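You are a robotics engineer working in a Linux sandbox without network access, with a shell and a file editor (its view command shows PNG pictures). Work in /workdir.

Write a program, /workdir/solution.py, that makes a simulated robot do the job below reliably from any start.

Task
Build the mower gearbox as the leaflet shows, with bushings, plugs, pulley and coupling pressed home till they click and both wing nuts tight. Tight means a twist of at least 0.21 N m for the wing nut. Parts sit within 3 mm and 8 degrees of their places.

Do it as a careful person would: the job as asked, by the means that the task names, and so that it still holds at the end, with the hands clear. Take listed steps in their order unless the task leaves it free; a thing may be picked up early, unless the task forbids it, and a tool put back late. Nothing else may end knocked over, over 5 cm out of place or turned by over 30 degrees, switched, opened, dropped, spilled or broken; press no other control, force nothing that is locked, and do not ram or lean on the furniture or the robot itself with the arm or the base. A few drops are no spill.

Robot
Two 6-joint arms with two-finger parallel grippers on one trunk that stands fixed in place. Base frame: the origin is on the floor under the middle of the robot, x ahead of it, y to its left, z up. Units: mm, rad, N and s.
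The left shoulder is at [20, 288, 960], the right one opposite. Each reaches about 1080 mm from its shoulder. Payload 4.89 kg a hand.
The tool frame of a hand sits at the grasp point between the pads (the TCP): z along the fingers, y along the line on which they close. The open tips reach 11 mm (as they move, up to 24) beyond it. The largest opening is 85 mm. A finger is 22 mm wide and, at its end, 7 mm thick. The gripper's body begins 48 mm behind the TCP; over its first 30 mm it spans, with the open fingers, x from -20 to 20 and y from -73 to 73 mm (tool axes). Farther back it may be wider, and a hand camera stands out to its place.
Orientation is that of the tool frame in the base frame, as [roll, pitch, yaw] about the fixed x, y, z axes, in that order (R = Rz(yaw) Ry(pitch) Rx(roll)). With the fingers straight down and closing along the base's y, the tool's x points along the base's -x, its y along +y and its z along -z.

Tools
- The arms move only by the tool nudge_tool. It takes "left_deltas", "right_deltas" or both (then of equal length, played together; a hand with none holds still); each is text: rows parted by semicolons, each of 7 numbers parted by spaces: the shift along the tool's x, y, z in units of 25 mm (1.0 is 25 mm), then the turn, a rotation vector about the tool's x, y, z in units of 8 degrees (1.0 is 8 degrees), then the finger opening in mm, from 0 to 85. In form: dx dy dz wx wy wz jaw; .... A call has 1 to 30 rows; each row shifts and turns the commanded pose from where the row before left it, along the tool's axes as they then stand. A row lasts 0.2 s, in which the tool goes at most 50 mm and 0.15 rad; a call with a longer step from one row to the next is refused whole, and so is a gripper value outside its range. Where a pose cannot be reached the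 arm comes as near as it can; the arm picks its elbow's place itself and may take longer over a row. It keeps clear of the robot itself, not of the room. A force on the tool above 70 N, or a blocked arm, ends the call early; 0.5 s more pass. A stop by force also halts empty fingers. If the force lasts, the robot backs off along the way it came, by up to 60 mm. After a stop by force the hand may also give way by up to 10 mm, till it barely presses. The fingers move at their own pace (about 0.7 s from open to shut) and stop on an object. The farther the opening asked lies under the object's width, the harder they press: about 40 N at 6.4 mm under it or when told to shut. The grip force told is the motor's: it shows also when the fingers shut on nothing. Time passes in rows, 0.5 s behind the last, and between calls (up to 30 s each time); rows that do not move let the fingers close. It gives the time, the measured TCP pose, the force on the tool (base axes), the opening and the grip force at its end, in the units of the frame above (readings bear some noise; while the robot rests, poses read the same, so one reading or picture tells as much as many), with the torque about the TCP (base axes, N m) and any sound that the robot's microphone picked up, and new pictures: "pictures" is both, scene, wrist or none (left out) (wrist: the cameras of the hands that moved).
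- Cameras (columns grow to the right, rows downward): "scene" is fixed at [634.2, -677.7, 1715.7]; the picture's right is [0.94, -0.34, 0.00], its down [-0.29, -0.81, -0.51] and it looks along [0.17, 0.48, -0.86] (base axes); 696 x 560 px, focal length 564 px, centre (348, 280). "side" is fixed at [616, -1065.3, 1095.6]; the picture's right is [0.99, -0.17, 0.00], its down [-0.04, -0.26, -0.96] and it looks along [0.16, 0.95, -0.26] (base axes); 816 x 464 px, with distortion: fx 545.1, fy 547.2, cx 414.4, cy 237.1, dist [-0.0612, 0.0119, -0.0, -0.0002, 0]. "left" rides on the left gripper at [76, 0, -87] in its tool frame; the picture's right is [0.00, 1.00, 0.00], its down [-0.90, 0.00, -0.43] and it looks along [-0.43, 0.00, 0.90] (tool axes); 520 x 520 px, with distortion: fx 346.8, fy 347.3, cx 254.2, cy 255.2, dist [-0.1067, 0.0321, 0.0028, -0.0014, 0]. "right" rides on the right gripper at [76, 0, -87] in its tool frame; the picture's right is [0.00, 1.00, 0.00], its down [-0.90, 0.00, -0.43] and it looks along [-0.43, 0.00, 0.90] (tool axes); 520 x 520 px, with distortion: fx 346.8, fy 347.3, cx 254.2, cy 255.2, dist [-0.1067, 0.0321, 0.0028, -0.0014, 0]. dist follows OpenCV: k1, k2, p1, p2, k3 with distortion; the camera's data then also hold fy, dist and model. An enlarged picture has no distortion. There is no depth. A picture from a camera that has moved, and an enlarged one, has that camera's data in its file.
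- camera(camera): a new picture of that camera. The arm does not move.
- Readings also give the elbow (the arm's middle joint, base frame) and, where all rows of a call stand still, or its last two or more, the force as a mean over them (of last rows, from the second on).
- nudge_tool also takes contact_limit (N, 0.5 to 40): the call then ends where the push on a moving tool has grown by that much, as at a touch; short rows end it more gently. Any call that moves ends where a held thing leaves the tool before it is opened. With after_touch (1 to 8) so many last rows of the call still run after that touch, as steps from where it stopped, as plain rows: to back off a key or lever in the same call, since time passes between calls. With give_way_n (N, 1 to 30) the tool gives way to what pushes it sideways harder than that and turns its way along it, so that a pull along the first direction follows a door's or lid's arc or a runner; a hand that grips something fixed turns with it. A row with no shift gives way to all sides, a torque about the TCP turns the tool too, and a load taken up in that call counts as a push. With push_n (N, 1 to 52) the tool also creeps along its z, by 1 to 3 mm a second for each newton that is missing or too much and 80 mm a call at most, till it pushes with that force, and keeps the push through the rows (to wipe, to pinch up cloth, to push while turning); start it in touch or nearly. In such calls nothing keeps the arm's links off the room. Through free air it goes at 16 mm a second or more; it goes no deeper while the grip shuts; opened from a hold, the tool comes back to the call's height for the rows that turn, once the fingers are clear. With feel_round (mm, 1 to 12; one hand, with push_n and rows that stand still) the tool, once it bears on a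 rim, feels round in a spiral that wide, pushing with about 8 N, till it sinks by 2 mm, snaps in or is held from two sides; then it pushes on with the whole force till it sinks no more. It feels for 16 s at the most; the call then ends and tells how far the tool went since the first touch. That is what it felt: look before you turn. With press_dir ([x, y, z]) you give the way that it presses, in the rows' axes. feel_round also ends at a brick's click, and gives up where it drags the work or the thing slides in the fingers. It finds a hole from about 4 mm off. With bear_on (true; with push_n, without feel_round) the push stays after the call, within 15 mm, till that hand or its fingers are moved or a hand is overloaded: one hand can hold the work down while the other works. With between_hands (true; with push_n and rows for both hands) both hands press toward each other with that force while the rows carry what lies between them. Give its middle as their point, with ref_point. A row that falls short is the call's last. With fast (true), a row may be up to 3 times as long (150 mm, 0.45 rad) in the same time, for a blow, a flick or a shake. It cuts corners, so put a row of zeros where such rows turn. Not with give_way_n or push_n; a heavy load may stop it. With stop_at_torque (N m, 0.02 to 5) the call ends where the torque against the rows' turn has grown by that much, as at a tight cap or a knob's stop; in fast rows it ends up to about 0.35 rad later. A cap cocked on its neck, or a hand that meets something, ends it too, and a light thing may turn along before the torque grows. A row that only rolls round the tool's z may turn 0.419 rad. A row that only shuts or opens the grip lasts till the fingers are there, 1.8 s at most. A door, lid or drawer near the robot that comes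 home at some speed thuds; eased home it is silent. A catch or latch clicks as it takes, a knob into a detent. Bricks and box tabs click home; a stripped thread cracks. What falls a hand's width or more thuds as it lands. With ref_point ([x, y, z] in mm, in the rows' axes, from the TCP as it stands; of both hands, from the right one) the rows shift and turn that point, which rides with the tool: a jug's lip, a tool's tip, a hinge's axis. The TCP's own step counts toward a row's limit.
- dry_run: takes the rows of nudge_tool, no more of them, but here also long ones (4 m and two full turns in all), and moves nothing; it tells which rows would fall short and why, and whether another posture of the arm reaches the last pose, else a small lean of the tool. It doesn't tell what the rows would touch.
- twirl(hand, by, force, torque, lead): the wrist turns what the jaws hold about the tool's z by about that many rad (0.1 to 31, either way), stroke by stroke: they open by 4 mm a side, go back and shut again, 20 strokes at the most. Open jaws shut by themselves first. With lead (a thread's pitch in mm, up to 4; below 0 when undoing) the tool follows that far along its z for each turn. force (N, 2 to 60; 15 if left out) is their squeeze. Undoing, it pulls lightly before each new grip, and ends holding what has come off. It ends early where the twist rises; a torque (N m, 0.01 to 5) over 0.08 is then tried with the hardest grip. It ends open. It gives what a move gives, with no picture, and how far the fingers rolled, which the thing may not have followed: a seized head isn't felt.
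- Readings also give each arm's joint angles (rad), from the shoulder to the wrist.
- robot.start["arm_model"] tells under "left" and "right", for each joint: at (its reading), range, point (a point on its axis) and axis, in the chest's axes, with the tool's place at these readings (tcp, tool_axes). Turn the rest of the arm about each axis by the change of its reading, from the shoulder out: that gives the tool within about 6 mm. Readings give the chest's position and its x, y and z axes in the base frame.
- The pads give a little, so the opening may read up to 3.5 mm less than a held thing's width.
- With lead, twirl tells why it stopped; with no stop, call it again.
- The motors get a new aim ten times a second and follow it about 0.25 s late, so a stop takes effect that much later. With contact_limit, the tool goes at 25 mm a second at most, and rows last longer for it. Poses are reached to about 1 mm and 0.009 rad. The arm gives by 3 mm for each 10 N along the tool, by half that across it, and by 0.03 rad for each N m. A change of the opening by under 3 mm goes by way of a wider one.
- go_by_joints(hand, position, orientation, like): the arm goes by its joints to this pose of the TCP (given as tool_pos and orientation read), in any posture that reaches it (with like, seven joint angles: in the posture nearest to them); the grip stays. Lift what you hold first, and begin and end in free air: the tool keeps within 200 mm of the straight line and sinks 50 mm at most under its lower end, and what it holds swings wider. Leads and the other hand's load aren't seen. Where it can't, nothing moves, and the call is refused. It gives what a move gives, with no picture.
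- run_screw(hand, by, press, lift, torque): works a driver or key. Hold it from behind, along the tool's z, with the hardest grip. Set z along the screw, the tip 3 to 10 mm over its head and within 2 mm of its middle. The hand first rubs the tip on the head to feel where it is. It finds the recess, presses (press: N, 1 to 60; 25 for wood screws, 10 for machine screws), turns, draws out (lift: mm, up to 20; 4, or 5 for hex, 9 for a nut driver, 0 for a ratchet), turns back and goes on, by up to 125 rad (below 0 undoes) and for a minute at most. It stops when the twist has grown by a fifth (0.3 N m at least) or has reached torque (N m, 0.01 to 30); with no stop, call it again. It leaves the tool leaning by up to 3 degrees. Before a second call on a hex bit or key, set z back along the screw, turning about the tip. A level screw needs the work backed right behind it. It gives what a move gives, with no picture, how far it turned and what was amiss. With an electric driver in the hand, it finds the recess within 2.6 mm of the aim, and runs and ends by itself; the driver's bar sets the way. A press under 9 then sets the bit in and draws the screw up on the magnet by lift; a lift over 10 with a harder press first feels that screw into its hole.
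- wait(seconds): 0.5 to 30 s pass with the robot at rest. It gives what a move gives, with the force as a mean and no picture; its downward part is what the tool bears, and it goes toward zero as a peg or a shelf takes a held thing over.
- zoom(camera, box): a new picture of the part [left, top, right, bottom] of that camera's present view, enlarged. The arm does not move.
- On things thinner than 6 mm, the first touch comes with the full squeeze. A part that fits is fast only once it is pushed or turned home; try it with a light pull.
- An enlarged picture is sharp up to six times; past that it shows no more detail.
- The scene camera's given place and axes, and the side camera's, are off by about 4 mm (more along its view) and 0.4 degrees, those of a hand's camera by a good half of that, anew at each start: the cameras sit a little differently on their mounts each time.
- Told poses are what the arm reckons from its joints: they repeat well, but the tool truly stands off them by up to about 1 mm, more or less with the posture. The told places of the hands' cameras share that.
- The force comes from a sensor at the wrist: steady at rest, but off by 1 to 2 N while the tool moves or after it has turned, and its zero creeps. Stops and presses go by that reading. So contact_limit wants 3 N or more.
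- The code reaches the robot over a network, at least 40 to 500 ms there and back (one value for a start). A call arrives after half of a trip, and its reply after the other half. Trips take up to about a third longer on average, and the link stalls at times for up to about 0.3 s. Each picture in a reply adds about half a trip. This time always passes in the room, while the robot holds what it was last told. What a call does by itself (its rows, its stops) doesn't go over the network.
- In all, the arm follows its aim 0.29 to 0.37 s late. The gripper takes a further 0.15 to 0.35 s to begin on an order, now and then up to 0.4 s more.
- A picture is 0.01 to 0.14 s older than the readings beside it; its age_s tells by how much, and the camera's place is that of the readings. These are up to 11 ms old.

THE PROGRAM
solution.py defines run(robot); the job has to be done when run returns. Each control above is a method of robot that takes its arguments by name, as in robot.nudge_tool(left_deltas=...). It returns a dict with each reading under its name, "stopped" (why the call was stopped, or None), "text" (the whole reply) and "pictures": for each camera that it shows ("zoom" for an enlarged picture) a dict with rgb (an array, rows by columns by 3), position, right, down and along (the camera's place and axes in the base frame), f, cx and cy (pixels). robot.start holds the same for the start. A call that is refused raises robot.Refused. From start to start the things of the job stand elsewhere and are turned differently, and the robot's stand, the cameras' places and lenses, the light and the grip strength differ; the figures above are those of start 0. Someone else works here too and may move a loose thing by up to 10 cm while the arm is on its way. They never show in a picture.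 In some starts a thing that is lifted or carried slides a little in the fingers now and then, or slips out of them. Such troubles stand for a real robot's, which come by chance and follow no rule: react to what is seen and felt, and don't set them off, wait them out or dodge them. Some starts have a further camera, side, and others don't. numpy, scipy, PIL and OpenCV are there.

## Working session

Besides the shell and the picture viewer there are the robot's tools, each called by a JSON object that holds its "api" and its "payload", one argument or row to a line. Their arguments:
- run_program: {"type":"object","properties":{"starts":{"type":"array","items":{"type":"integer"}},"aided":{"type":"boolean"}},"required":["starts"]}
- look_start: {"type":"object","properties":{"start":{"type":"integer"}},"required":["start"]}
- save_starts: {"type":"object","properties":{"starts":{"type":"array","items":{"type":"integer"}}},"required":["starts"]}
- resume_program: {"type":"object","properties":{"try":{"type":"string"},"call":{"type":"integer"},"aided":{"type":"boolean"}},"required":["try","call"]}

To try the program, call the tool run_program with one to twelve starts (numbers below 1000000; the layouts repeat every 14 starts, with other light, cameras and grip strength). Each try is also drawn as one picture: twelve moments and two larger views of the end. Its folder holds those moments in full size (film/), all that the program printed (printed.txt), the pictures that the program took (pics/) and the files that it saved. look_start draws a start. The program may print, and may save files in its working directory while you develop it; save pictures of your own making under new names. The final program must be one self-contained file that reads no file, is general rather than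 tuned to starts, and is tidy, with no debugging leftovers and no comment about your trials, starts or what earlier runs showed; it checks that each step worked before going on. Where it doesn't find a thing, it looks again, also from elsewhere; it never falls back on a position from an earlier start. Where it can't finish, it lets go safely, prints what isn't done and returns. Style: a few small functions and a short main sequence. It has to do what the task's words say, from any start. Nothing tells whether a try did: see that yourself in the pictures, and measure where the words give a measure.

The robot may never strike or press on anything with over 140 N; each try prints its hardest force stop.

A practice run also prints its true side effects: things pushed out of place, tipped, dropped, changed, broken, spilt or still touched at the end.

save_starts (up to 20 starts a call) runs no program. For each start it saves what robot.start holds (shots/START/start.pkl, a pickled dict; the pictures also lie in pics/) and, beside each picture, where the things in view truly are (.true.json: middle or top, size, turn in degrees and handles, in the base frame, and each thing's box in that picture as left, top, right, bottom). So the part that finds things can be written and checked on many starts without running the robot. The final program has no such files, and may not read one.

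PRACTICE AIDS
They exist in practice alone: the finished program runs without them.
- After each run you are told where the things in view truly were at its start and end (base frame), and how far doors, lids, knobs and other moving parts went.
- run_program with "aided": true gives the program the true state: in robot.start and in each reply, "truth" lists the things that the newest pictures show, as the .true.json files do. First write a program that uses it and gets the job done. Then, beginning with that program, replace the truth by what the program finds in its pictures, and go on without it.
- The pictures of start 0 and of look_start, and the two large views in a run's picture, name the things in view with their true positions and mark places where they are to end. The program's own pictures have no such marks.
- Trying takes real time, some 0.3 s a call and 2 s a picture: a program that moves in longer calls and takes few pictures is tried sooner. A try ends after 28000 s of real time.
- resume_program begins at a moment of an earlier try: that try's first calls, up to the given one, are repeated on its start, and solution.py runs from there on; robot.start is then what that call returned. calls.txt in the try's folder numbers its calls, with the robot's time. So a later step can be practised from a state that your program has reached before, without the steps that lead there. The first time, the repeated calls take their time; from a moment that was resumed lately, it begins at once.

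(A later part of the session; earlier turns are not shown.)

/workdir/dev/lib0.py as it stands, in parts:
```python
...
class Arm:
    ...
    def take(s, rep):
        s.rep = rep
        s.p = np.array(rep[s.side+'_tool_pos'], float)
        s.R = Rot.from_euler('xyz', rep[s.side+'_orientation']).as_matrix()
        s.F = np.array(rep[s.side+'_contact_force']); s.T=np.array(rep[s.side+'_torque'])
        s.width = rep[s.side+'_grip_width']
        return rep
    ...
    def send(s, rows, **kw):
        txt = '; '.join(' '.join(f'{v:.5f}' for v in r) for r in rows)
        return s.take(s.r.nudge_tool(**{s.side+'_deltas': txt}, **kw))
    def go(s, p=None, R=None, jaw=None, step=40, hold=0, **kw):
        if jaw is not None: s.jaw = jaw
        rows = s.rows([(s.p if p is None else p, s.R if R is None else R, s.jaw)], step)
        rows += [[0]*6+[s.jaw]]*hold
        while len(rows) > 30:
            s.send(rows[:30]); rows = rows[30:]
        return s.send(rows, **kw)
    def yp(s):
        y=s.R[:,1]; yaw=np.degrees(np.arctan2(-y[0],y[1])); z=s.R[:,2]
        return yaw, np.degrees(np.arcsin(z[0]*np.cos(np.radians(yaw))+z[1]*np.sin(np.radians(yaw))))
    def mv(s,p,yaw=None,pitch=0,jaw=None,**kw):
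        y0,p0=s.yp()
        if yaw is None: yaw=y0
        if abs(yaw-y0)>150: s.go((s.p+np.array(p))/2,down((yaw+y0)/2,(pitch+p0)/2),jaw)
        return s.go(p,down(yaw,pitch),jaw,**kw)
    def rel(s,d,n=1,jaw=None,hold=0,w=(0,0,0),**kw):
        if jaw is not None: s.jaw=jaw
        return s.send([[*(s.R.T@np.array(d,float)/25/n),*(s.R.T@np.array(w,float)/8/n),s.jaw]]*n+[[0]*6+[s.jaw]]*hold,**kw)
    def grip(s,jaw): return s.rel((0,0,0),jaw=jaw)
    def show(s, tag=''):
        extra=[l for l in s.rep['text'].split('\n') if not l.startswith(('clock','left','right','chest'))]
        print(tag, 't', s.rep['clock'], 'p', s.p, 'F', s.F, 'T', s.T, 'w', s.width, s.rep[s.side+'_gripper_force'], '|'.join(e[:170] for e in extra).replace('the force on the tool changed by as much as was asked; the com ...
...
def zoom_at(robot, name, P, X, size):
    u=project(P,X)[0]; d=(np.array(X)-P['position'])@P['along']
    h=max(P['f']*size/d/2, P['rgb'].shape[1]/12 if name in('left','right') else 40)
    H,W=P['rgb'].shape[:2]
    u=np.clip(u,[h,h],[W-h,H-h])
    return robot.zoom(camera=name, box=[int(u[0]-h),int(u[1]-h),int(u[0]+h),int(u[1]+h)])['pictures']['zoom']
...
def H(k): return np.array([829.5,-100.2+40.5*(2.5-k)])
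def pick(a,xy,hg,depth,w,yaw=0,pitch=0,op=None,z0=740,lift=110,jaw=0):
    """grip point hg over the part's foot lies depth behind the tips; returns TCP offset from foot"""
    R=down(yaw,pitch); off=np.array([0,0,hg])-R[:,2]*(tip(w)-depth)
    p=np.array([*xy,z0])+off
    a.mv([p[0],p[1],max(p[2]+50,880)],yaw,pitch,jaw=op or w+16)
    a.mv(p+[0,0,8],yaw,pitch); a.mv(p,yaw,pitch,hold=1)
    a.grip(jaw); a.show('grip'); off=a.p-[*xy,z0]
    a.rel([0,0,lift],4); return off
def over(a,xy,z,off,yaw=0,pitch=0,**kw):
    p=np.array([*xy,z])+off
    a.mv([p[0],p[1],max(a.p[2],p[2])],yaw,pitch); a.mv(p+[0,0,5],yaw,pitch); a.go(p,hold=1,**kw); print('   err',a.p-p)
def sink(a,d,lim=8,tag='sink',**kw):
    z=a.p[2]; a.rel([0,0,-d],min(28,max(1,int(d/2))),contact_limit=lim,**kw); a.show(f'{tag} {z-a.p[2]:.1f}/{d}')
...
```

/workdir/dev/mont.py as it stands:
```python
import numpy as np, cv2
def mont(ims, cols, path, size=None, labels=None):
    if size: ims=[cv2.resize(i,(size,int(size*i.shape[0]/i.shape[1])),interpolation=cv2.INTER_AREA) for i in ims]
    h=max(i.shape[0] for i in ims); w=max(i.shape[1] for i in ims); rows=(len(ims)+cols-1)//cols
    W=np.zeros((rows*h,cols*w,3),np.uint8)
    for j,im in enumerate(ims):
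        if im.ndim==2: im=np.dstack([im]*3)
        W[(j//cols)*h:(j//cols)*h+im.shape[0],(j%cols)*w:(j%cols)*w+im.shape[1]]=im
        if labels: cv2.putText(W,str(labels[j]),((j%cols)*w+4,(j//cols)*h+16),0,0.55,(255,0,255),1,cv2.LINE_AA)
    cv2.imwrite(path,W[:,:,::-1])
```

View /workdir/pics/m.png

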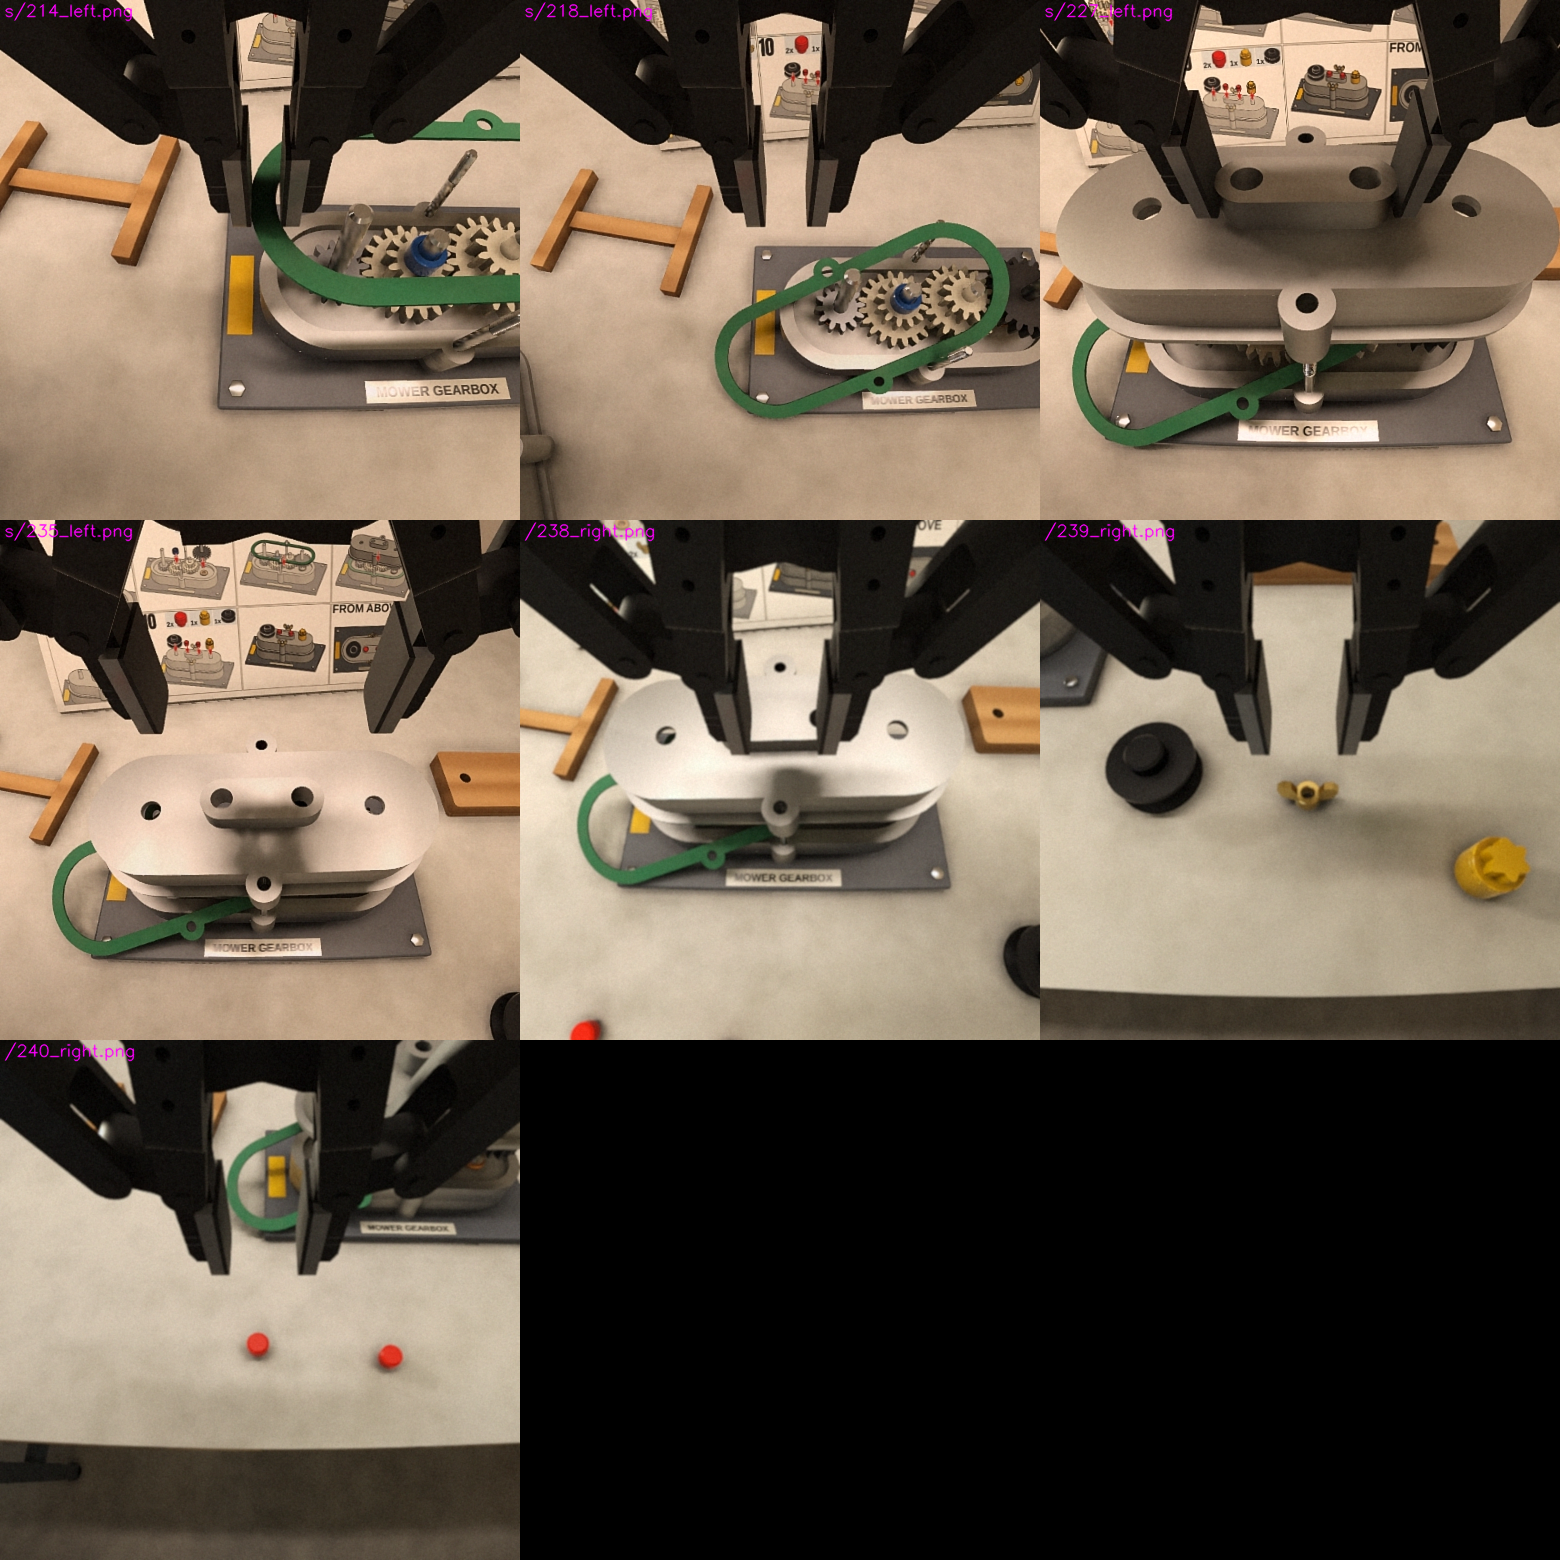

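```bash
cd /workdir; cat > dev/e11.py <<'EOF'
def up(a,z=900): a.go([a.p[0],a.p[1],z])
def run(robot):
    a = Arm(robot,'right'); b=Arm(robot,'left')
    off=pick(b,(888.3,186.8),0.7,3,9.7,80,0,op=22,z0=754,lift=110); over(b,(829.8-36.35,-64),836,off,90,pictures='wrist')
    P=b.rep['pictures']['left']
    for x in (789.6,870): zoom_at(robot,'left',P,(x,-100,833),40)
    sink(b,12,4,'gasket',pictures='wrist'); 
    for x in (789.6,870): zoom_at(robot,'left',b.rep['pictures']['left'],(x,-100,826),40)
    sink(b,32,4,'gasket',pictures='wrist'); b.grip(15); b.rel([0,0,110],4,pictures='wrist')
    off=pick(b,(714.4,212.5),43,5,22,25.7+90,0,op=36,lift=130); over(b,(829.8,-100),838,off,90,0,pictures='wrist'); sink(b,25,8,'cover',pictures='wrist'); sink(b,34,8,'cover')
    print('cover foot',b.p-off)
EOF
python3 - <<'EOF'
s=open('/workdir/dev/e11.py').read().replace('25.7+90','25.7')
open('/workdir/dev/e11.py','w').write(s)
EOF
cat dev/lib0.py dev/e11.py > solution.py
```

```text
(no output)
```

{"api": "resume_program", "payload": {
  "try": "014_start14",
  "call": 168,
  "aided": true
}}

```text
start 14: the program ran to its end; ended at 391 s after 26 calls; force stops 0; side effects: gear cover is still touched; picture: runs/016_start14/film.png
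truly, at the start (base frame, mm): pinion shaft middle [965.0, -25.0, 782.0], turned -145.0 degrees; output gear shaft middle [958.0, -370.0, 782.0], turned 139.0 degrees; axle pin middle [915.0, -431.0, 779.0], turned -90.0 degrees; double gear middle [779.0, -401.0, 750.0], turned 22.0 degrees; spacer ring middle [639.0, -19.0, 745.0], turned -112.0 degrees; axle pin middle [915.0, -475.0, 779.0], turned -90.0 degrees; double gear middle [800.0, -530.0, 750.0], turned 114.0 degrees; spacer ring middle [736.0, -462.0, 745.0], turned -97.0 degrees; fiber gasket middle [918.0, 145.0, 755.0], turned -100.0 degrees; gearbox cover middle [715.0, 213.0, 764.0], turned -154.0 degrees; flanged bushing middle [716.0, -61.0, 750.0], turned 95.0 degrees; flanged bushing middle [683.0, -218.0, 750.0], turned -75.0 degrees; flanged bushing middle [804.0, -283.0, 750.0], turned -81.0 degrees; flanged bushing middle [720.0, 7.0, 750.0], turned 40.0 degrees; wing nut middle [1021.0, -455.0, 749.0], turned 49.0 degrees; grease plug middle [656.0, -66.0, 747.0], turned -103.0 degrees
truly, at the end (base frame, mm): pinion shaft middle [831.0, -39.0, 798.0], turned -145.0 degrees; output gear shaft middle [829.0, -159.0, 799.0], turned 139.0 degrees; axle pin middle [830.0, -80.0, 789.0], turned -89.0 degrees; double gear middle [830.0, -79.0, 788.0], turned 15.0 degrees; axle pin middle [830.0, -120.0, 789.0], turned -92.0 degrees; double gear middle [829.0, -120.0, 799.0], turned 96.0 degrees; spacer ring middle [830.0, -80.0, 804.0], turned -98.0 degrees; fiber gasket middle [830.0, -100.0, 781.0], turned -91.0 degrees; gearbox cover middle [820.0, -74.0, 836.0], turned -96.0 degrees; flanged bushing middle [830.0, -161.0, 767.0], turned 47.0 degrees; wing nut middle [1021.0, -455.0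, 749.0], turned 49.0 degrees; grease plug middle [656.0, -66.0, 747.0], turned -103.0 degrees; wing nut middle [693.0, -370.0, 749.0], turned 88.0 degrees; grease plug middle [666.0, 29.0, 747.0], turned 76.0 degrees; drive pulley middle [709.0, -284.0, 753.0], turned -139.0 degrees; wheel coupling middle [650.0, -459.0, 755.0], turned 58.0 degrees
grip t 348.0 p [888.1 187.  776.5] F [ 1.3 -4.   2.6] T [0.6  0.24 0.02] w 9.6 20.8 
   err [0.15 0.2  0.  ]
gasket 12.4/12 t 358.3 p [792.7 -63.2 846.1] F [ 0.5  0.3 -0.1] T [-0.04  0.07  0.  ] w 9.6 20.5 
gasket 31.5/32 t 363.7 p [793.7 -63.4 814.6] F [ 0.1 -0.1  0.2] T [0.03 0.02 0.02] w 9.6 21.0 
grip t 375.4 p [714.4 212.7 801.3] F [-0.1  2.2 -1.7] T [-0.31 -0.05 -0.04] w 22.1 20.7 
   err [-12.9  27.8  25.8]
cover 24.8/25 t 386.5 p [817.9 -71.9 900.3] F [ 0.2  0.3 -2.8] T [-0.06  0.04 -0.01] w 22.1 20.6 
cover 27.4/34 t 390.9 p [818.1 -73.6 872.9] F [ 0.2 -1.  -0.5] T [0.04 0.01 0.06] w 22.1 21.2 heard: pop|stopped in row 17 (left hand): 
cover foot [818.1 -73.8 811.6]
```

```bash
cd /workdir; cat runs/016_start14/calls.txt | tail -28 | head -20; cat > dev/e11.py <<'EOF'
def up(a,z=900): a.go([a.p[0],a.p[1],z])
def run(robot):
    a = Arm(robot,'right'); b=Arm(robot,'left')
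    b.mv([450,450,1100],0,0)
    a.mv([650,0,900],25.7,0,jaw=36)
    off=pick(a,(714.4,212.7),43,5,22,25.7,0,op=36,lift=50); a.mv([700,100,905],60)
    over(a,(829.6,-100.1),838,off,90,0,pictures='wrist'); sink(a,25,8,'cover',pictures='wrist'); sink(a,34,8,'cover')
    print('cover foot',a.p-off)
    for k in range(3):
        if a.p[2]-off[2]<783.5: break
        a.rel([0,0,0],3,push_n=10,feel_round=2); a.show('feel')
    print('cover foot',a.p-off)
    a.grip(32); a.rel([0,0,70],4,pictures='wrist')
EOF
cat dev/lib0.py dev/e11.py > solution.py
```

```text
167 336.4 s nudge_tool
168 339.4 s nudge_tool
169 343.2 s nudge_tool
170 344.8 s nudge_tool
171 346.2 s nudge_tool
172 348.0 s nudge_tool
173 349.8 s nudge_tool
174 352.2 s nudge_tool
175 353.5 s nudge_tool
176 354.9 s nudge_tool
177 355.4 s zoom
178 355.9 s zoom
179 358.3 s nudge_tool
180 358.8 s zoom
181 359.3 s zoom
182 363.7 s nudge_tool
183 365.7 s nudge_tool
184 367.5 s nudge_tool
185 370.6 s nudge_tool
186 372.1 s nudge_tool
```

{"api": "resume_program", "payload": {
  "try": "016_start14",
  "call": 184,
  "aided": true
}}

```text
start 14: the program ran to its end; ended at 404 s after 15 calls; force stops 0; side effects: none; picture: runs/017_start14/film.png
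truly, at the start (base frame, mm): pinion shaft middle [965.0, -25.0, 782.0], turned -145.0 degrees; output gear shaft middle [958.0, -370.0, 782.0], turned 139.0 degrees; axle pin middle [915.0, -431.0, 779.0], turned -90.0 degrees; double gear middle [779.0, -401.0, 750.0], turned 22.0 degrees; spacer ring middle [639.0, -19.0, 745.0], turned -112.0 degrees; axle pin middle [915.0, -475.0, 779.0], turned -90.0 degrees; double gear middle [800.0, -530.0, 750.0], turned 114.0 degrees; spacer ring middle [736.0, -462.0, 745.0], turned -97.0 degrees; fiber gasket middle [918.0, 145.0, 755.0], turned -100.0 degrees; gearbox cover middle [715.0, 213.0, 764.0], turned -154.0 degrees; flanged bushing middle [716.0, -61.0, 750.0], turned 95.0 degrees; flanged bushing middle [683.0, -218.0, 750.0], turned -75.0 degrees; flanged bushing middle [804.0, -283.0, 750.0], turned -81.0 degrees; flanged bushing middle [720.0, 7.0, 750.0], turned 40.0 degrees; wing nut middle [1021.0, -455.0, 749.0], turned 49.0 degrees; grease plug middle [656.0, -66.0, 747.0], turned -103.0 degrees
truly, at the end (base frame, mm): pinion shaft middle [830.0, -39.0, 798.0], turned -145.0 degrees; output gear shaft middle [830.0, -161.0, 798.0], turned 141.0 degrees; axle pin middle [830.0, -80.0, 789.0], turned -89.0 degrees; double gear middle [830.0, -79.0, 788.0], turned 14.0 degrees; axle pin middle [830.0, -120.0, 789.0], turned -92.0 degrees; double gear middle [830.0, -120.0, 799.0], turned 100.0 degrees; spacer ring middle [830.0, -80.0, 804.0], turned -98.0 degrees; fiber gasket middle [830.0, -100.0, 781.0], turned -91.0 degrees; gearbox cover middle [830.0, -100.0, 805.0], turned -90.0 degrees; wing nut middle [1021.0, -455.0, 749.0], turned 49.0 degrees; grease plug middle [656.0, -66.0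, 747.0], turned -103.0 degrees; wing nut middle [693.0, -370.0, 749.0], turned 88.0 degrees; grease plug middle [666.0, 29.0, 747.0], turned 76.0 degrees; drive pulley middle [709.0, -284.0, 753.0], turned -139.0 degrees; wheel coupling middle [650.0, -459.0, 755.0], turned 58.0 degrees; gasket rest middle [917.0, 145.0, 747.0], turned -100.0 degrees
grip t 382.5 p [714.6 212.7 802.2] F [-0.7 -2.   1.8] T [-0.04  0.14  0.02] w 22.1 20.8 
   err [0.2 0.5 0.3]
cover 25.8/25 t 395.1 p [ 829.7 -100.   874.7] F [-0.2 -0.5 -3. ] T [ 0.08 -0.02  0.  ] w 22.1 20.7 
cover 31.2/34 t 399.7 p [ 830.2 -100.   843.5] F [-0.8 -0.4  2.1] T [ 0.07  0.01 -0.03] w 22.1 21.0 
cover foot [ 830.  -100.   781.3]
cover foot [ 830.  -100.   781.3]
```

```bash
cd /workdir; tail -1 runs/017_start14/calls.txt; cat > dev/e12.py <<'EOF'
def up(a,z=900): a.go([a.p[0],a.p[1],z])
def run(robot):
    a = Arm(robot,'right'); b=Arm(robot,'left')
    off=pick(a,(692.3,-369.9),14,4,32,-2,0,op=44,lift=110)
    over(a,(789.5,-100.1),835,off,0,0,pictures='wrist'); 
    zoom_at(robot,'right',a.rep['pictures']['right'],(789.5,-100,838),50)
    sink(a,12,4,'nut',pictures='wrist'); print('foot',a.p-off)
    zoom_at(robot,'right',a.rep['pictures']['right'],(789.5,-100,838),50)
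    for k in range(6):
        a.take(robot.twirl(hand='right',by=6.28,lead=1.5,torque=0.3)); print(a.rep['text'][-420:]); a.show('twirl'); print('foot',a.p-off, a.yp())
        P=robot.camera(camera='right')['pictures']['right']
        zoom_at(robot,'right',P,(789.5,-100,832),50)
        if a.rep['stopped']: break
EOF
cat dev/lib0.py dev/e12.py > solution.py
```

```text
199 404.0 s nudge_tool
```

{"api": "resume_program", "payload": {
  "try": "017_start14",
  "call": 199,
  "aided": true
}}

```text
start 14: the program ran to its end; ended at 448 s after 14 calls; force stops 0; side effects: none; picture: runs/018_start14/film.png
truly, at the start (base frame, mm): pinion shaft middle [965.0, -25.0, 782.0], turned -145.0 degrees; output gear shaft middle [958.0, -370.0, 782.0], turned 139.0 degrees; axle pin middle [915.0, -431.0, 779.0], turned -90.0 degrees; double gear middle [779.0, -401.0, 750.0], turned 22.0 degrees; spacer ring middle [639.0, -19.0, 745.0], turned -112.0 degrees; axle pin middle [915.0, -475.0, 779.0], turned -90.0 degrees; double gear middle [800.0, -530.0, 750.0], turned 114.0 degrees; spacer ring middle [736.0, -462.0, 745.0], turned -97.0 degrees; fiber gasket middle [918.0, 145.0, 755.0], turned -100.0 degrees; gearbox cover middle [715.0, 213.0, 764.0], turned -154.0 degrees; flanged bushing middle [716.0, -61.0, 750.0], turned 95.0 degrees; flanged bushing middle [683.0, -218.0, 750.0], turned -75.0 degrees; flanged bushing middle [804.0, -283.0, 750.0], turned -81.0 degrees; flanged bushing middle [720.0, 7.0, 750.0], turned 40.0 degrees; wing nut middle [1021.0, -455.0, 749.0], turned 49.0 degrees; grease plug middle [656.0, -66.0, 747.0], turned -103.0 degrees
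truly, at the end (base frame, mm): pinion shaft middle [830.0, -39.0, 798.0], turned -145.0 degrees; output gear shaft middle [830.0, -161.0, 798.0], turned 141.0 degrees; axle pin middle [830.0, -80.0, 789.0], turned -89.0 degrees; double gear middle [830.0, -79.0, 788.0], turned 14.0 degrees; axle pin middle [830.0, -120.0, 789.0], turned -92.0 degrees; double gear middle [830.0, -120.0, 799.0], turned 100.0 degrees; spacer ring middle [830.0, -80.0, 804.0], turned -98.0 degrees; fiber gasket middle [830.0, -100.0, 781.0], turned -91.0 degrees; gearbox cover middle [830.0, -100.0, 805.0], turned -90.0 degrees; wing nut middle [1021.0, -455.0, 749.0], turned 49.0 degrees; grease plug middle [656.0, -66.0, 747.0], turned -103.0 degrees; wing nut middle [790.0, -100.0, 831.0], turned -51.0 degrees; grease plug middle [666.0, 29.0, 747.0], turned 76.0 degrees; drive pulley middle [709.0, -284.0, 753.0], turned -139.0 degrees; wheel coupling middle [650.0, -459.0, 755.0], turned 58.0 degrees; gasket rest middle [917.0, 145.0, 747.0], turned -100.0 degrees
grip t 413.2 p [ 691.6 -369.5  773. ] F [ 0.   2.6 -1.6] T [-0.4  -0.04  0.05] w 32.0 20.1 
   err [ 0.5 -1.   0. ]
nut 3.4/12 t 422.9 p [ 789.4 -100.7  864.6] F [-0.3  0.4  0.3] T [-0.03  0.    0.01] w 32.0 21.0 stopped in row 4 (right hand): 
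foot [ 790.1 -101.1  831.6]
ontact_force: [0.3, -0.6, 0.6]
right_mean force: [0.14, -0.84, 0.46]
right_torque: [0.11, 0.04, -0.03]
right_grip_width: 0.0
right_gripper_force: 16.8
right_joint angles: [0.244, 0.845, 0.0, 1.084, 1.932, 1.569, -0.45]
right_elbow: [367.1, -335.9, 1242.2]
chest position: [0.0, 0.1, 959.9]
chest axes: [[1.0, 0.0, 0.0], [0.0, 1.0, 0.0], [0.0, 0.0, 1.0]]
fingers rolled: 2.443
strokes: 2
stopped: the grip shut on nothing
twirl t 446.7 p [ 789.8 -100.1  862.7] F [ 0.3 -0.6  0.6] T [ 0.11  0.04 -0.03] w 0.0 16.8 fingers rolled: 2.443|strokes: 2|stopped: the grip shut on nothing
foot [ 790.5 -100.5  829.7] (np.float64(39.68250014661006), np.float64(0.2291831583008477))
```

```bash
cd /workdir; cat > dev/show.py <<'EOF'
import sys,glob,cv2
sys.path.insert(0,'/workdir/dev')
from mont import mont
# show.py run [last n | from-to] [cols] [size]
r=glob.glob(f'/workdir/runs/{sys.argv[1]}*')[0]
fs=sorted(glob.glob(r+'/pics/*.png'),key=lambda f:int(f.split('/')[-1].split('_')[0]))
sel=sys.argv[2] if len(sys.argv)>2 else '6'
num=lambda f:int(f.split('/')[-1].split('_')[0])
if '-' in sel: a,b=map(int,sel.split('-')); fs=[f for f in fs if a<=num(f)<=b]
elif ',' in sel: fs=[f for f in fs if str(num(f)) in sel.split(',')]
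else: fs=fs[-int(sel):]
def rd(f):
    im=cv2.imread(f)[:,:,::-1]
    return (im[::-1,::-1] if im.shape[0]==im.shape[1] else im).copy()
mont([rd(f) for f in fs],int(sys.argv[3]) if len(sys.argv)>3 else 3,'/workdir/pics/m.png',int(sys.argv[4]) if len(sys.argv)>4 else 400,[f.split('/')[-1][:-4] for f in fs])
print(len(fs))
EOF
python3 dev/show.py 018 6; tail -15 runs/018*/calls.txt
```

```text
6
199 404.0 s nudge_tool
200 407.6 s nudge_tool
201 409.2 s nudge_tool
202 410.7 s nudge_tool
203 413.2 s nudge_tool
204 415.0 s nudge_tool
205 417.8 s nudge_tool
206 419.1 s nudge_tool
207 420.5 s nudge_tool
208 421.1 s zoom
209 422.9 s nudge_tool
210 423.4 s zoom
211 446.7 s twirl
212 447.1 s camera
213 447.6 s zoom
```

View /workdir/pics/m.png

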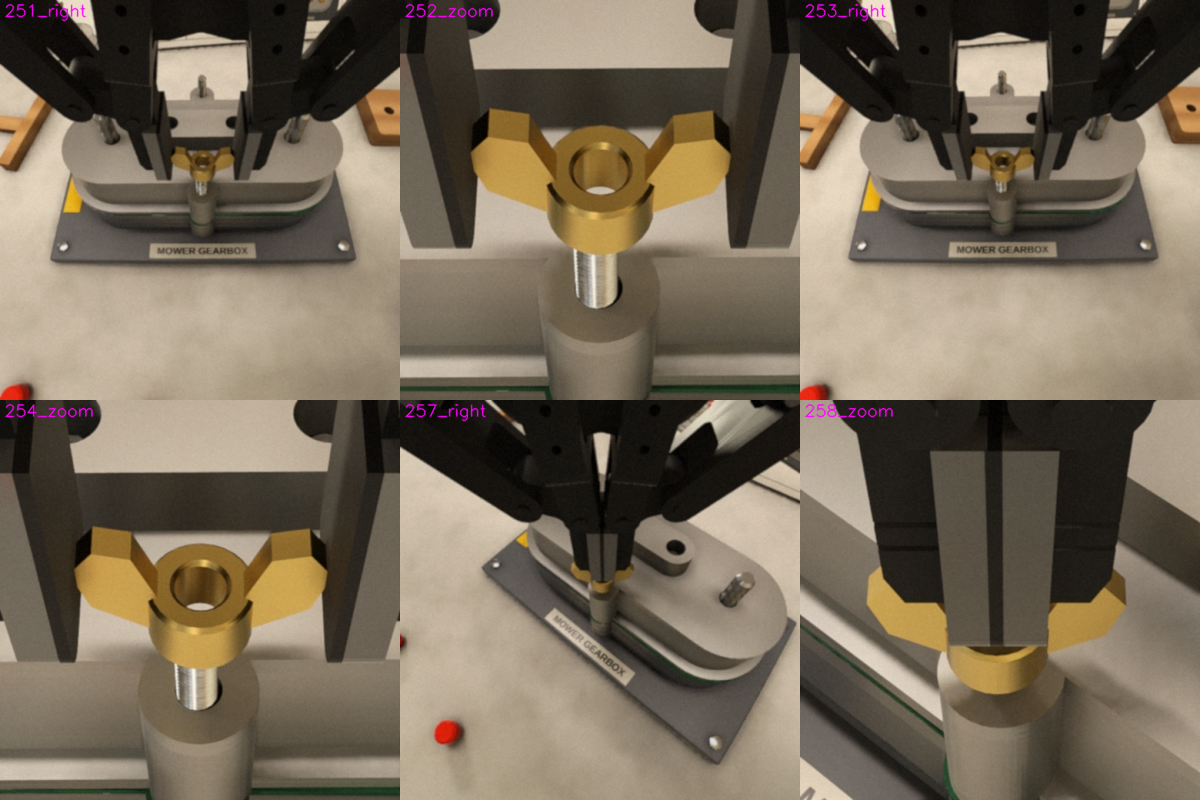

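```bash
cd /workdir; cat > dev/e13.py <<'EOF'
def run(robot):
    a = Arm(robot,'right')
    a.grip(42)
    z=821.5+10+23.3
    S=np.array([789.6,-100.1])
    for k in range(16):
        a.mv([*S,z],39.7,0,hold=1); a.grip(0); a.show('grip'); T0=a.T[2]; z0=a.p[2]
        if a.width<30: break
        a.send([[0,0,0,0,0,15/8,0]]*12,stop_at_torque=0.3,push_n=2); a.show(f'turn {k}'); print('  yaw',a.yp(),'dz',a.p[2]-z0,'dT',a.T[2]-T0)
        st=a.rep['stopped']
        z=a.p[2]
        if st: break
        a.grip(42)
        a.mv([*S,z],-50,0)
    for k in range(4):
        a.take(robot.wait(seconds=0.5)); print('T',a.T[2]-T0,a.yp())
        a.send([[0,0,0,0,0,1/8,0]]*1); a.show('more')
    a.grip(42); a.rel([0,0,10],1,pictures='wrist')
    zoom_at(robot,'right',a.rep['pictures']['right'],(789.5,-100,825),50)
EOF
cat dev/lib0.py dev/e13.py > solution.py
```

```text
(no output)
```

{"api": "resume_program", "payload": {
  "try": "018_start14",
  "call": 213,
  "aided": true
}}

```text
start 14: the program ran to its end; ended at 649 s after 75 calls; force stops 0; side effects: none; picture: runs/019_start14/film.png
truly, at the start (base frame, mm): pinion shaft middle [965.0, -25.0, 782.0], turned -145.0 degrees; output gear shaft middle [958.0, -370.0, 782.0], turned 139.0 degrees; axle pin middle [915.0, -431.0, 779.0], turned -90.0 degrees; double gear middle [779.0, -401.0, 750.0], turned 22.0 degrees; spacer ring middle [639.0, -19.0, 745.0], turned -112.0 degrees; axle pin middle [915.0, -475.0, 779.0], turned -90.0 degrees; double gear middle [800.0, -530.0, 750.0], turned 114.0 degrees; spacer ring middle [736.0, -462.0, 745.0], turned -97.0 degrees; fiber gasket middle [918.0, 145.0, 755.0], turned -100.0 degrees; gearbox cover middle [715.0, 213.0, 764.0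], turned -154.0 degrees; flanged bushing middle [716.0, -61.0, 750.0], turned 95.0 degrees; flanged bushing middle [683.0, -218.0, 750.0], turned -75.0 degrees; flanged bushing middle [804.0, -283.0, 750.0], turned -81.0 degrees; flanged bushing middle [720.0, 7.0, 750.0], turned 40.0 degrees; wing nut middle [1021.0, -455.0, 749.0], turned 49.0 degrees; grease plug middle [656.0, -66.0, 747.0], turned -103.0 degrees
truly, at the end (base frame, mm): pinion shaft middle [830.0, -39.0, 798.0], turned -145.0 degrees; output gear shaft middle [830.0, -161.0, 798.0], turned 141.0 degrees; axle pin middle [830.0, -80.0, 789.0], turned -89.0 degrees; fiber gasket middle [830.0, -100.0, 781.0], turned -91.0 degrees; gearbox cover middle [831.0, -100.0, 805.0], turned -90.0 degrees; wing nut middle [1021.0, -455.0, 749.0], turned 49.0 degrees; grease plug middle [656.0, -66.0, 747.0], turned -103.0 degrees; wing nut middle [790.0, -100.0, 825.0], turned -80.0 degrees; grease plug middle [666.0, 29.0, 747.0], turned 76.0 degrees; drive pulley middle [709.0, -284.0, 753.0], turned -139.0 degrees; wheel coupling middle [650.0, -459.0, 755.0], turned 58.0 degrees; gasket rest middle [917.0, 145.0, 747.0], turned -100.0 degrees; shaft block middle [915.0, -385.0, 749.0], turned -90.0 degrees; gearbox leaflet middle [1133.0, -69.0, 873.0], turned -83.0 degrees
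] F [ 0.  -0.8  0.4] T [ 0.15  0.01 -0.04] w 32.0 20.8 
turn 7 t 560.2 p [790.  -99.3 849.8] F [-0.8  5.6  2.6] T [-0.56 -0.11  0.07] w 32.0 20.8 
  yaw (np.float64(-140.58067347705887), np.float64(-0.28647894787575773)) dz -1.0 dT 0.11000000000000001
grip t 571.0 p [789.7 -99.7 850.2] F [ 1.5 -2.1  0.5] T [ 0.13  0.06 -0.03] w 32.0 20.9 
turn 8 t 574.5 p [789.8 -99.6 849.4] F [1.9 1.9 0.4] T [-0.67 -0.26  0.08] w 32.0 20.7 
  yaw (np.float64(-139.89336603011503), np.float64(-0.11459229855395266)) dz -0.8000000000000682 dT 0.11
grip t 586.0 p [ 789.  -100.5  849.7] F [-0.1 -0.4  0.5] T [ 0.17  0.06 -0.04] w 32.0 20.9 
turn 9 t 589.5 p [790.6 -99.1 849.3] F [3.2 7.5 2. ] T [-0.46 -0.24  0.08] w 32.0 21.1 
  yaw (np.float64(-140.52330127216294), np.float64(-0.22918313706643098)) dz -0.40000000000009095 dT 0.12
grip t 601.7 p [ 789.6 -100.1  849.1] F [ 1.9 -2.   0.6] T [ 0.09  0.09 -0.04] w 32.0 20.8 
turn 10 t 605.1 p [790.1 -99.5 848.5] F [2.  3.5 0.9] T [-0.7  -0.22  0.07] w 32.0 21.0 
  yaw (np.float64(-140.5232079154863), np.float64(1.2424041724466862e-17)) dz -0.6000000000000227 dT 0.11000000000000001
grip t 617.1 p [ 789.  -100.4  848.8] F [ 0.6 -0.6  0.7] T [ 0.12  0.11 -0.03] w 32.0 20.5 
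turn 11 t 620.5 p [789.9 -99.7 847.9] F [2.  6.8 1.7] T [-0.52 -0.09  0.15] w 32.0 20.8 
  yaw (np.float64(-140.1221374588947), np.float64(-4.969616689786745e-17)) dz -0.8999999999999773 dT 0.18
grip t 631.3 p [789.7 -99.8 849.5] F [-0.3  0.1  0.5] T [ 0.15  0.12 -0.02] w 32.0 20.6 
turn 12 t 634.5 p [ 789.8 -100.2  849.9] F [ 0.8  2.7 -1.9] T [-0.4  -0.05  0.01] w 5.7 20.3 stopped in row 9 (right hand): the torque grew by the amount asked; the commanded pose is now the measured one
  yaw (np.float64(-80.87847122442707), np.float64(0.2864789478757577)) dz 0.39999999999997726 dT 0.03
T 0.02 (np.float64(-80.07604383351368), np.float64(0.2864789213328961))
more t 637.1 p [ 789.8 -100.2  849.9] F [ 0.   3.2 -2.2] T [-0.48 -0.03  0.09] w 5.7 21.0 
T 0.09000000000000001 (np.float64(-80.99306278345324), np.float64(0.2864789478757576))
more t 639.7 p [ 789.8 -100.2  849.9] F [-0.2  2.9 -2.2] T [-0.42 -0.08  0.09] w 5.7 20.9 
T 0.09000000000000001 (np.float64(-81.90945569154358), np.float64(0.2864789478757577))
more t 642.2 p [ 789.8 -100.2  849.9] F [ 0.   3.  -2.5] T [-0.43 -0.05  0.09] w 5.7 20.9 
T 0.09000000000000001 (np.float64(-82.7692319483588), np.float64(0.2864789478757576))
more t 644.8 p [ 789.8 -100.1  849.9] F [-0.3  3.  -2. ] T [-0.45 -0.09  0.08] w 5.7 19.1
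```

```bash
cd /workdir; head -24 runs/019*/printed.txt | cut -c1-150; python3 dev/show.py 019 2 2; grep -n . runs/019*/calls.txt | tail -32 | tr '\n' ';'
```

```text
grip t 453.4 p [789.8 -99.9 854.6] F [ 0.1 -1.   0.6] T [ 0.19  0.04 -0.02] w 32.0 21.0 
turn 0 t 456.9 p [789.9 -99.8 854.1] F [ 0.3  6.2 -0.1] T [-0.54 -0.14  0.09] w 32.0 20.5 
  yaw (np.float64(-140.17988949853708), np.float64(-0.28647926089311315)) dz -0.5 dT 0.11
grip t 468.0 p [ 789.8 -100.2  854.1] F [ 0.3 -0.3  0.6] T [ 0.14  0.09 -0.03] w 32.0 20.3 
turn 1 t 471.4 p [790.  -99.6 853.6] F [0.  6.  1.2] T [-0.54 -0.13  0.08] w 32.0 21.2 
  yaw (np.float64(-140.52357292413723), np.float64(-0.22918340871623455)) dz -0.5 dT 0.11
grip t 483.5 p [ 789.5 -100.1  853.8] F [ 0.8 -1.3  0.9] T [ 0.12  0.03 -0.03] w 32.0 20.4 
turn 2 t 486.9 p [790.  -99.7 853.5] F [2.3 5.7 1.2] T [-0.56 -0.17  0.06] w 32.0 21.1 
  yaw (np.float64(-140.18046245798712), np.float64(-0.2864807463589982)) dz -0.2999999999999545 dT 0.09
grip t 498.5 p [ 789.1 -100.5  853.4] F [ 0.8 -1.3  0.9] T [ 0.13  0.06 -0.03] w 32.0 21.3 
turn 3 t 501.9 p [790.3 -99.2 852.9] F [2.4 5.7 0.5] T [-0.56 -0.19  0.07] w 32.0 20.8 
  yaw (np.float64(-140.2946635590599), np.float64(-0.4010709652422199)) dz -0.5 dT 0.1
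grip t 512.7 p [789.4 -99.9 852.2] F [ 1.4 -1.7  0.6] T [ 0.07  0.04 -0.03] w 32.0 21.1 
turn 4 t 516.4 p [790.3 -99.8 851.7] F [2.9 5.4 1.1] T [-0.5  -0.22  0.07] w 32.0 20.4 
  yaw (np.float64(-140.40843385176964), np.float64(-0.11459170435927991)) dz -0.5 dT 0.1
grip t 527.3 p [ 789.4 -100.   851.6] F [-0.3  0.2  0.4] T [ 0.13  0.09 -0.04] w 32.0 20.9 
turn 5 t 530.8 p [789.9 -99.7 851. ] F [-0.5  5.9  1.7] T [-0.53 -0.14  0.07] w 32.0 20.7 
  yaw (np.float64(-140.2370940265718), np.float64(-0.22918340871623455)) dz -0.6000000000000227 dT 0.11000000000000001
grip t 542.2 p [ 789.4 -100.4  851.6] F [-0.8  0.3  0.6] T [ 0.22  0.08 -0.03] w 32.0 20.7 
turn 6 t 545.7 p [790.3 -99.7 850.8] F [-0.5  5.9  1.7] T [-0.51 -0.13  0.07] w 32.0 20.5 
  yaw (np.float64(-140.52334374133764), np.float64(-0.22918315830084765)) dz -0.8000000000000682 dT 0.1
grip t 556.7 p [ 789.3 -100.2  850.8] F [ 0.  -0.8  0.4] T [ 0.15  0.01 -0.04] w 32.0 20.8 
turn 7 t 560.2 p [790.  -99.3 849.8] F [-0.8  5.6  2.6] T [-0.56 -0.11  0.07] w 32.0 20.8 
  yaw (np.float64(-140.58067347705887), np.float64(-0.28647894787575773)) dz -1.0 dT 0.11000000000000001
2
257:257 574.5 s nudge_tool;258:258 576.6 s nudge_tool;259:259 580.0 s nudge_tool;260:260 583.6 s nudge_tool;261:261 586.0 s nudge_tool;262:262 589.5 s nudge_tool;263:263 592.3 s nudge_tool;264:264 595.7 s nudge_tool;265:265 599.4 s nudge_tool;266:266 601.7 s nudge_tool;267:267 605.1 s nudge_tool;268:268 607.7 s nudge_tool;269:269 611.1 s nudge_tool;270:270 614.8 s nudge_tool;271:271 617.1 s nudge_tool;272:272 620.5 s nudge_tool;273:273 622.6 s nudge_tool;274:274 626.0 s nudge_tool;275:275 629.6 s nudge_tool;276:276 631.3 s nudge_tool;277:277 634.5 s nudge_tool;278:278 635.9 s wait;279:279 637.1 s nudge_tool;280:280 638.5 s wait;281:281 639.7 s nudge_tool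;282:282 641.0 s wait;283:283 642.2 s nudge_tool;284:284 643.6 s wait;285:285 644.8 s nudge_tool;286:286 647.1 s nudge_tool;287:287 648.3 s nudge_tool;288:288 648.8 s zoom;
```

View /workdir/pics/m.png

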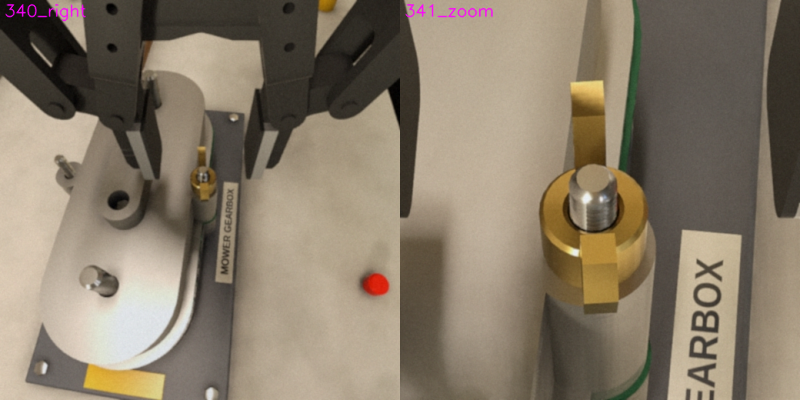

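```bash
cd /workdir; cat > dev/e13.py <<'EOF'
def run(robot):
    a = Arm(robot,'right')
    a.grip(42); a.rel([0,0,25]); 
    S=np.array([789.6,-100.1]); z=815.3+3+24
    a.mv([*S,z+25],129,0,jaw=22); a.mv([*S,z],129,0,hold=1); a.show('down'); T0=a.T[2]
    a.grip(0); a.show('grip')
    for k in range(30):
        a.send([[0,0,0,0,0,4/8,0],[0]*7,[0]*7]); print(k,'yaw %.1f'%a.yp()[0],'dT %.2f'%(a.T[2]-T0),'w',a.width,a.rep['right_gripper_force'],a.F,[l for l in a.rep['text'].split('\n') if 'heard' in l])
        if k==12:
            P=robot.camera(camera='right'); print([t for t in P['truth'] if 'nut' in t['name']]); zoom_at(robot,'right',P['pictures']['right'],(789.5,-100,825),50)
    a.grip(24); a.rel([0,0,25],1,pictures='wrist')
    zoom_at(robot,'right',a.rep['pictures']['right'],(789.5,-100,825),50)
EOF
cat dev/lib0.py dev/e13.py > solution.py
```

```text
(no output)
```

{"api": "resume_program", "payload": {
  "try": "019_start14",
  "call": 275,
  "aided": true
}}

```text
start 14: the program ran to its end; ended at 693 s after 40 calls; force stops 0; side effects: none; picture: runs/020_start14/film.png
truly, at the start (base frame, mm): pinion shaft middle [965.0, -25.0, 782.0], turned -145.0 degrees; output gear shaft middle [958.0, -370.0, 782.0], turned 139.0 degrees; axle pin middle [915.0, -431.0, 779.0], turned -90.0 degrees; double gear middle [779.0, -401.0, 750.0], turned 22.0 degrees; spacer ring middle [639.0, -19.0, 745.0], turned -112.0 degrees; axle pin middle [915.0, -475.0, 779.0], turned -90.0 degrees; double gear middle [800.0, -530.0, 750.0], turned 114.0 degrees; spacer ring middle [736.0, -462.0, 745.0], turned -97.0 degrees; fiber gasket middle [918.0, 145.0, 755.0], turned -100.0 degrees; gearbox cover middle [715.0, 213.0, 764.0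], turned -154.0 degrees; flanged bushing middle [716.0, -61.0, 750.0], turned 95.0 degrees; flanged bushing middle [683.0, -218.0, 750.0], turned -75.0 degrees; flanged bushing middle [804.0, -283.0, 750.0], turned -81.0 degrees; flanged bushing middle [720.0, 7.0, 750.0], turned 40.0 degrees; wing nut middle [1021.0, -455.0, 749.0], turned 49.0 degrees; grease plug middle [656.0, -66.0, 747.0], turned -103.0 degrees
truly, at the end (base frame, mm): pinion shaft middle [830.0, -39.0, 798.0], turned -145.0 degrees; output gear shaft middle [830.0, -161.0, 798.0], turned 141.0 degrees; fiber gasket middle [830.0, -100.0, 781.0], turned -91.0 degrees; gearbox cover middle [831.0, -100.0, 805.0], turned -90.0 degrees; wing nut middle [1021.0, -455.0, 749.0], turned 49.0 degrees; grease plug middle [656.0, -66.0, 747.0], turned -103.0 degrees; wing nut middle [790.0, -100.0, 825.0], turned -131.0 degrees; grease plug middle [666.0, 29.0, 747.0], turned 76.0 degrees; drive pulley middle [709.0, -284.0, 753.0], turned -139.0 degrees; wheel coupling middle [650.0, -459.0, 755.0], turned 58.0 degrees; gasket rest middle [917.0, 145.0, 747.0], turned -100.0 degrees; shaft block middle [915.0, -385.0, 749.0], turned -90.0 degrees; gearbox leaflet middle [1133.0, -69.0, 873.0], turned -83.0 degrees
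down t 637.1 p [789.9 -99.6 841.8] F [ 1.1 -2.6  1.9] T [ 0.42  0.19 -0.06] w 21.6 0.1 
grip t 639.0 p [789.9 -99.7 841.9] F [ 0.7 -2.8  1.7] T [ 0.43  0.14 -0.06] w 14.0 21.0 
0 yaw 125.4 dT 0.05 w 14.0 20.8 [ 0.6 -2.9  2. ] []
1 yaw 121.3 dT 0.02 w 13.5 20.5 [ 1.  -3.   1.4] []
2 yaw 117.1 dT 0.01 w 13.5 20.5 [ 1.  -2.7  1.5] []
3 yaw 113.3 dT 0.06 w 13.5 20.4 [ 0.7 -2.5  1.8] []
4 yaw 109.3 dT 0.09 w 13.5 20.6 [ 0.1 -3.2  2.1] []
5 yaw 105.2 dT 0.08 w 13.5 20.4 [ 0.2 -2.6  1.7] []
6 yaw 101.4 dT 0.09 w 13.5 20.7 [ 0.7 -2.6  1.3] []
7 yaw 97.4 dT 0.14 w 14.0 21.0 [ 0.5 -2.6  1.7] []
8 yaw 93.5 dT 0.13 w 14.0 20.7 [ 0.4 -1.7  1.8] []
9 yaw 89.6 dT 0.22 w 14.0 20.6 [ 0.7 -1.6  1.2] []
10 yaw 85.6 dT 0.24 w 14.0 20.0 [ 0.6 -1.5  1.2] []
11 yaw 81.5 dT 0.24 w 14.0 20.9 [ 1.6 -2.7  1. ] []
12 yaw 77.6 dT 0.22 w 14.0 20.6 [ 1.  -2.4  0.9] []
[{'name': 'wing nut', 'centre': [1021.0, -455.0, 749.0], 'size': [32.0, 14.0, 19.0], 'yaw': 49.0, 'tilt': 0, 'foot_top_z': [740.0, 759.0]}, {'name': 'wing nut', 'centre': [790.0, -100.0, 825.0], 'size': [32.0, 14.0, 19.0], 'yaw': -78.0, 'tilt': 0, 'foot_top_z': [815.0, 834.0]}]
13 yaw 73.7 dT 0.35 w 14.3 20.8 [ 0.7 -1.3  0.7] []
14 yaw 69.7 dT 0.32 w 14.3 20.8 [ 0.6 -1.9  0.7] []
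15 yaw 65.7 dT 0.36 w 14.3 20.7 [ 0.8 -1.6  0.5] []
16 yaw 62.0 dT 0.41 w 14.8 21.1 [ 0.8 -1.5  0.9] []
17 yaw 58.1 dT 0.44 w 14.8 20.7 [ 0.7 -2.8  1.5] []
18 yaw 54.2 dT 0.54 w 14.8 20.7 [ 1.  -0.4  0.6] []
19 yaw 50.1 dT 0.56 w 15.1 20.7 [ 1.5 -0.6  0.5] []
20 yaw 46.3 dT 0.62 w 15.1 21.1 [1.9 0.5 0.2] []
21 yaw 42.2 dT 0.66 w 15.6 20.4 [ 0.8 -0.9  0.4] []
22 yaw 38.2 dT 0.70 w 16.4 20.1 [ 0.7 -0.9 -0.2] []
23 yaw 34.3 dT 0.72 w 17.7 20.7 [ 0.2 -1.   1.1] []
24 yaw 30.3 dT 0.77 w 18.7 20.7 [-0.5 -1.4  1. ] []
25 yaw 26.5 dT 0.81 w 19.2 20.9 [ 0.9  0.1 -0.6] []
26 yaw 22.6 dT 0.81 w 19.5 21.0 [ 2.5  0.8 -0.3] []
27 yaw 18.5 dT 0.88 w 20.3 21.2 [ 0.6 -0.8 -0.2] []
28 yaw 14.7 dT 0.88 w 21.3 20.7 [-0.1 -0.7  0.5] []
29 yaw 10.7 dT 0.95 w 22.1 20.9 [ 0.  -0.3  0.2] []
```

```bash
cd /workdir; cat > dev/e14.py <<'EOF'
def up(a,z=900): a.go([a.p[0],a.p[1],z])
def run(robot):
    a = Arm(robot,'right'); up(a); 
    for nm,xy,hg,dep,w,tgt,z,d,top,yaw in (('plug',(655.1,-65.9),11,4,16,H(2),832,12,838,90),('plug',(665.1,29.1),11,4,16,H(3),832,12,838,90),('pulley',(708.1,-283.9),23,4,22,H(1),842,28,844,90),('coupling',(649.1,-458.9),18,6,26,H(4),842,28,848,90)):
        off=pick(a,xy,hg,dep,w,yaw,lift=130); over(a,tgt,z,off,yaw,pictures='wrist'); zoom_at(robot,'right',a.rep['pictures']['right'],(*tgt,z),60)
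        for lim in (4,8,14,22):
            sink(a,d,lim,nm); print('   foot',a.p-off)
            if 'snap' in a.rep['text'] or 'click' in a.rep['text']: break
            if lim==4 and a.p[2]-off[2]>z-4: a.rel([0,0,0],3,push_n=6,feel_round=2); a.show('feel')
        a.grip(w+8); a.go([*tgt,top+24+10]); a.grip(0); sink(a,16,25,'press'); print('top',a.p[2]-24); a.grip(40); a.rel([0,0,30],2,pictures='wrist'); up(a)
EOF
cat dev/lib0.py dev/e14.py > solution.py
```

```text
(no output)
```

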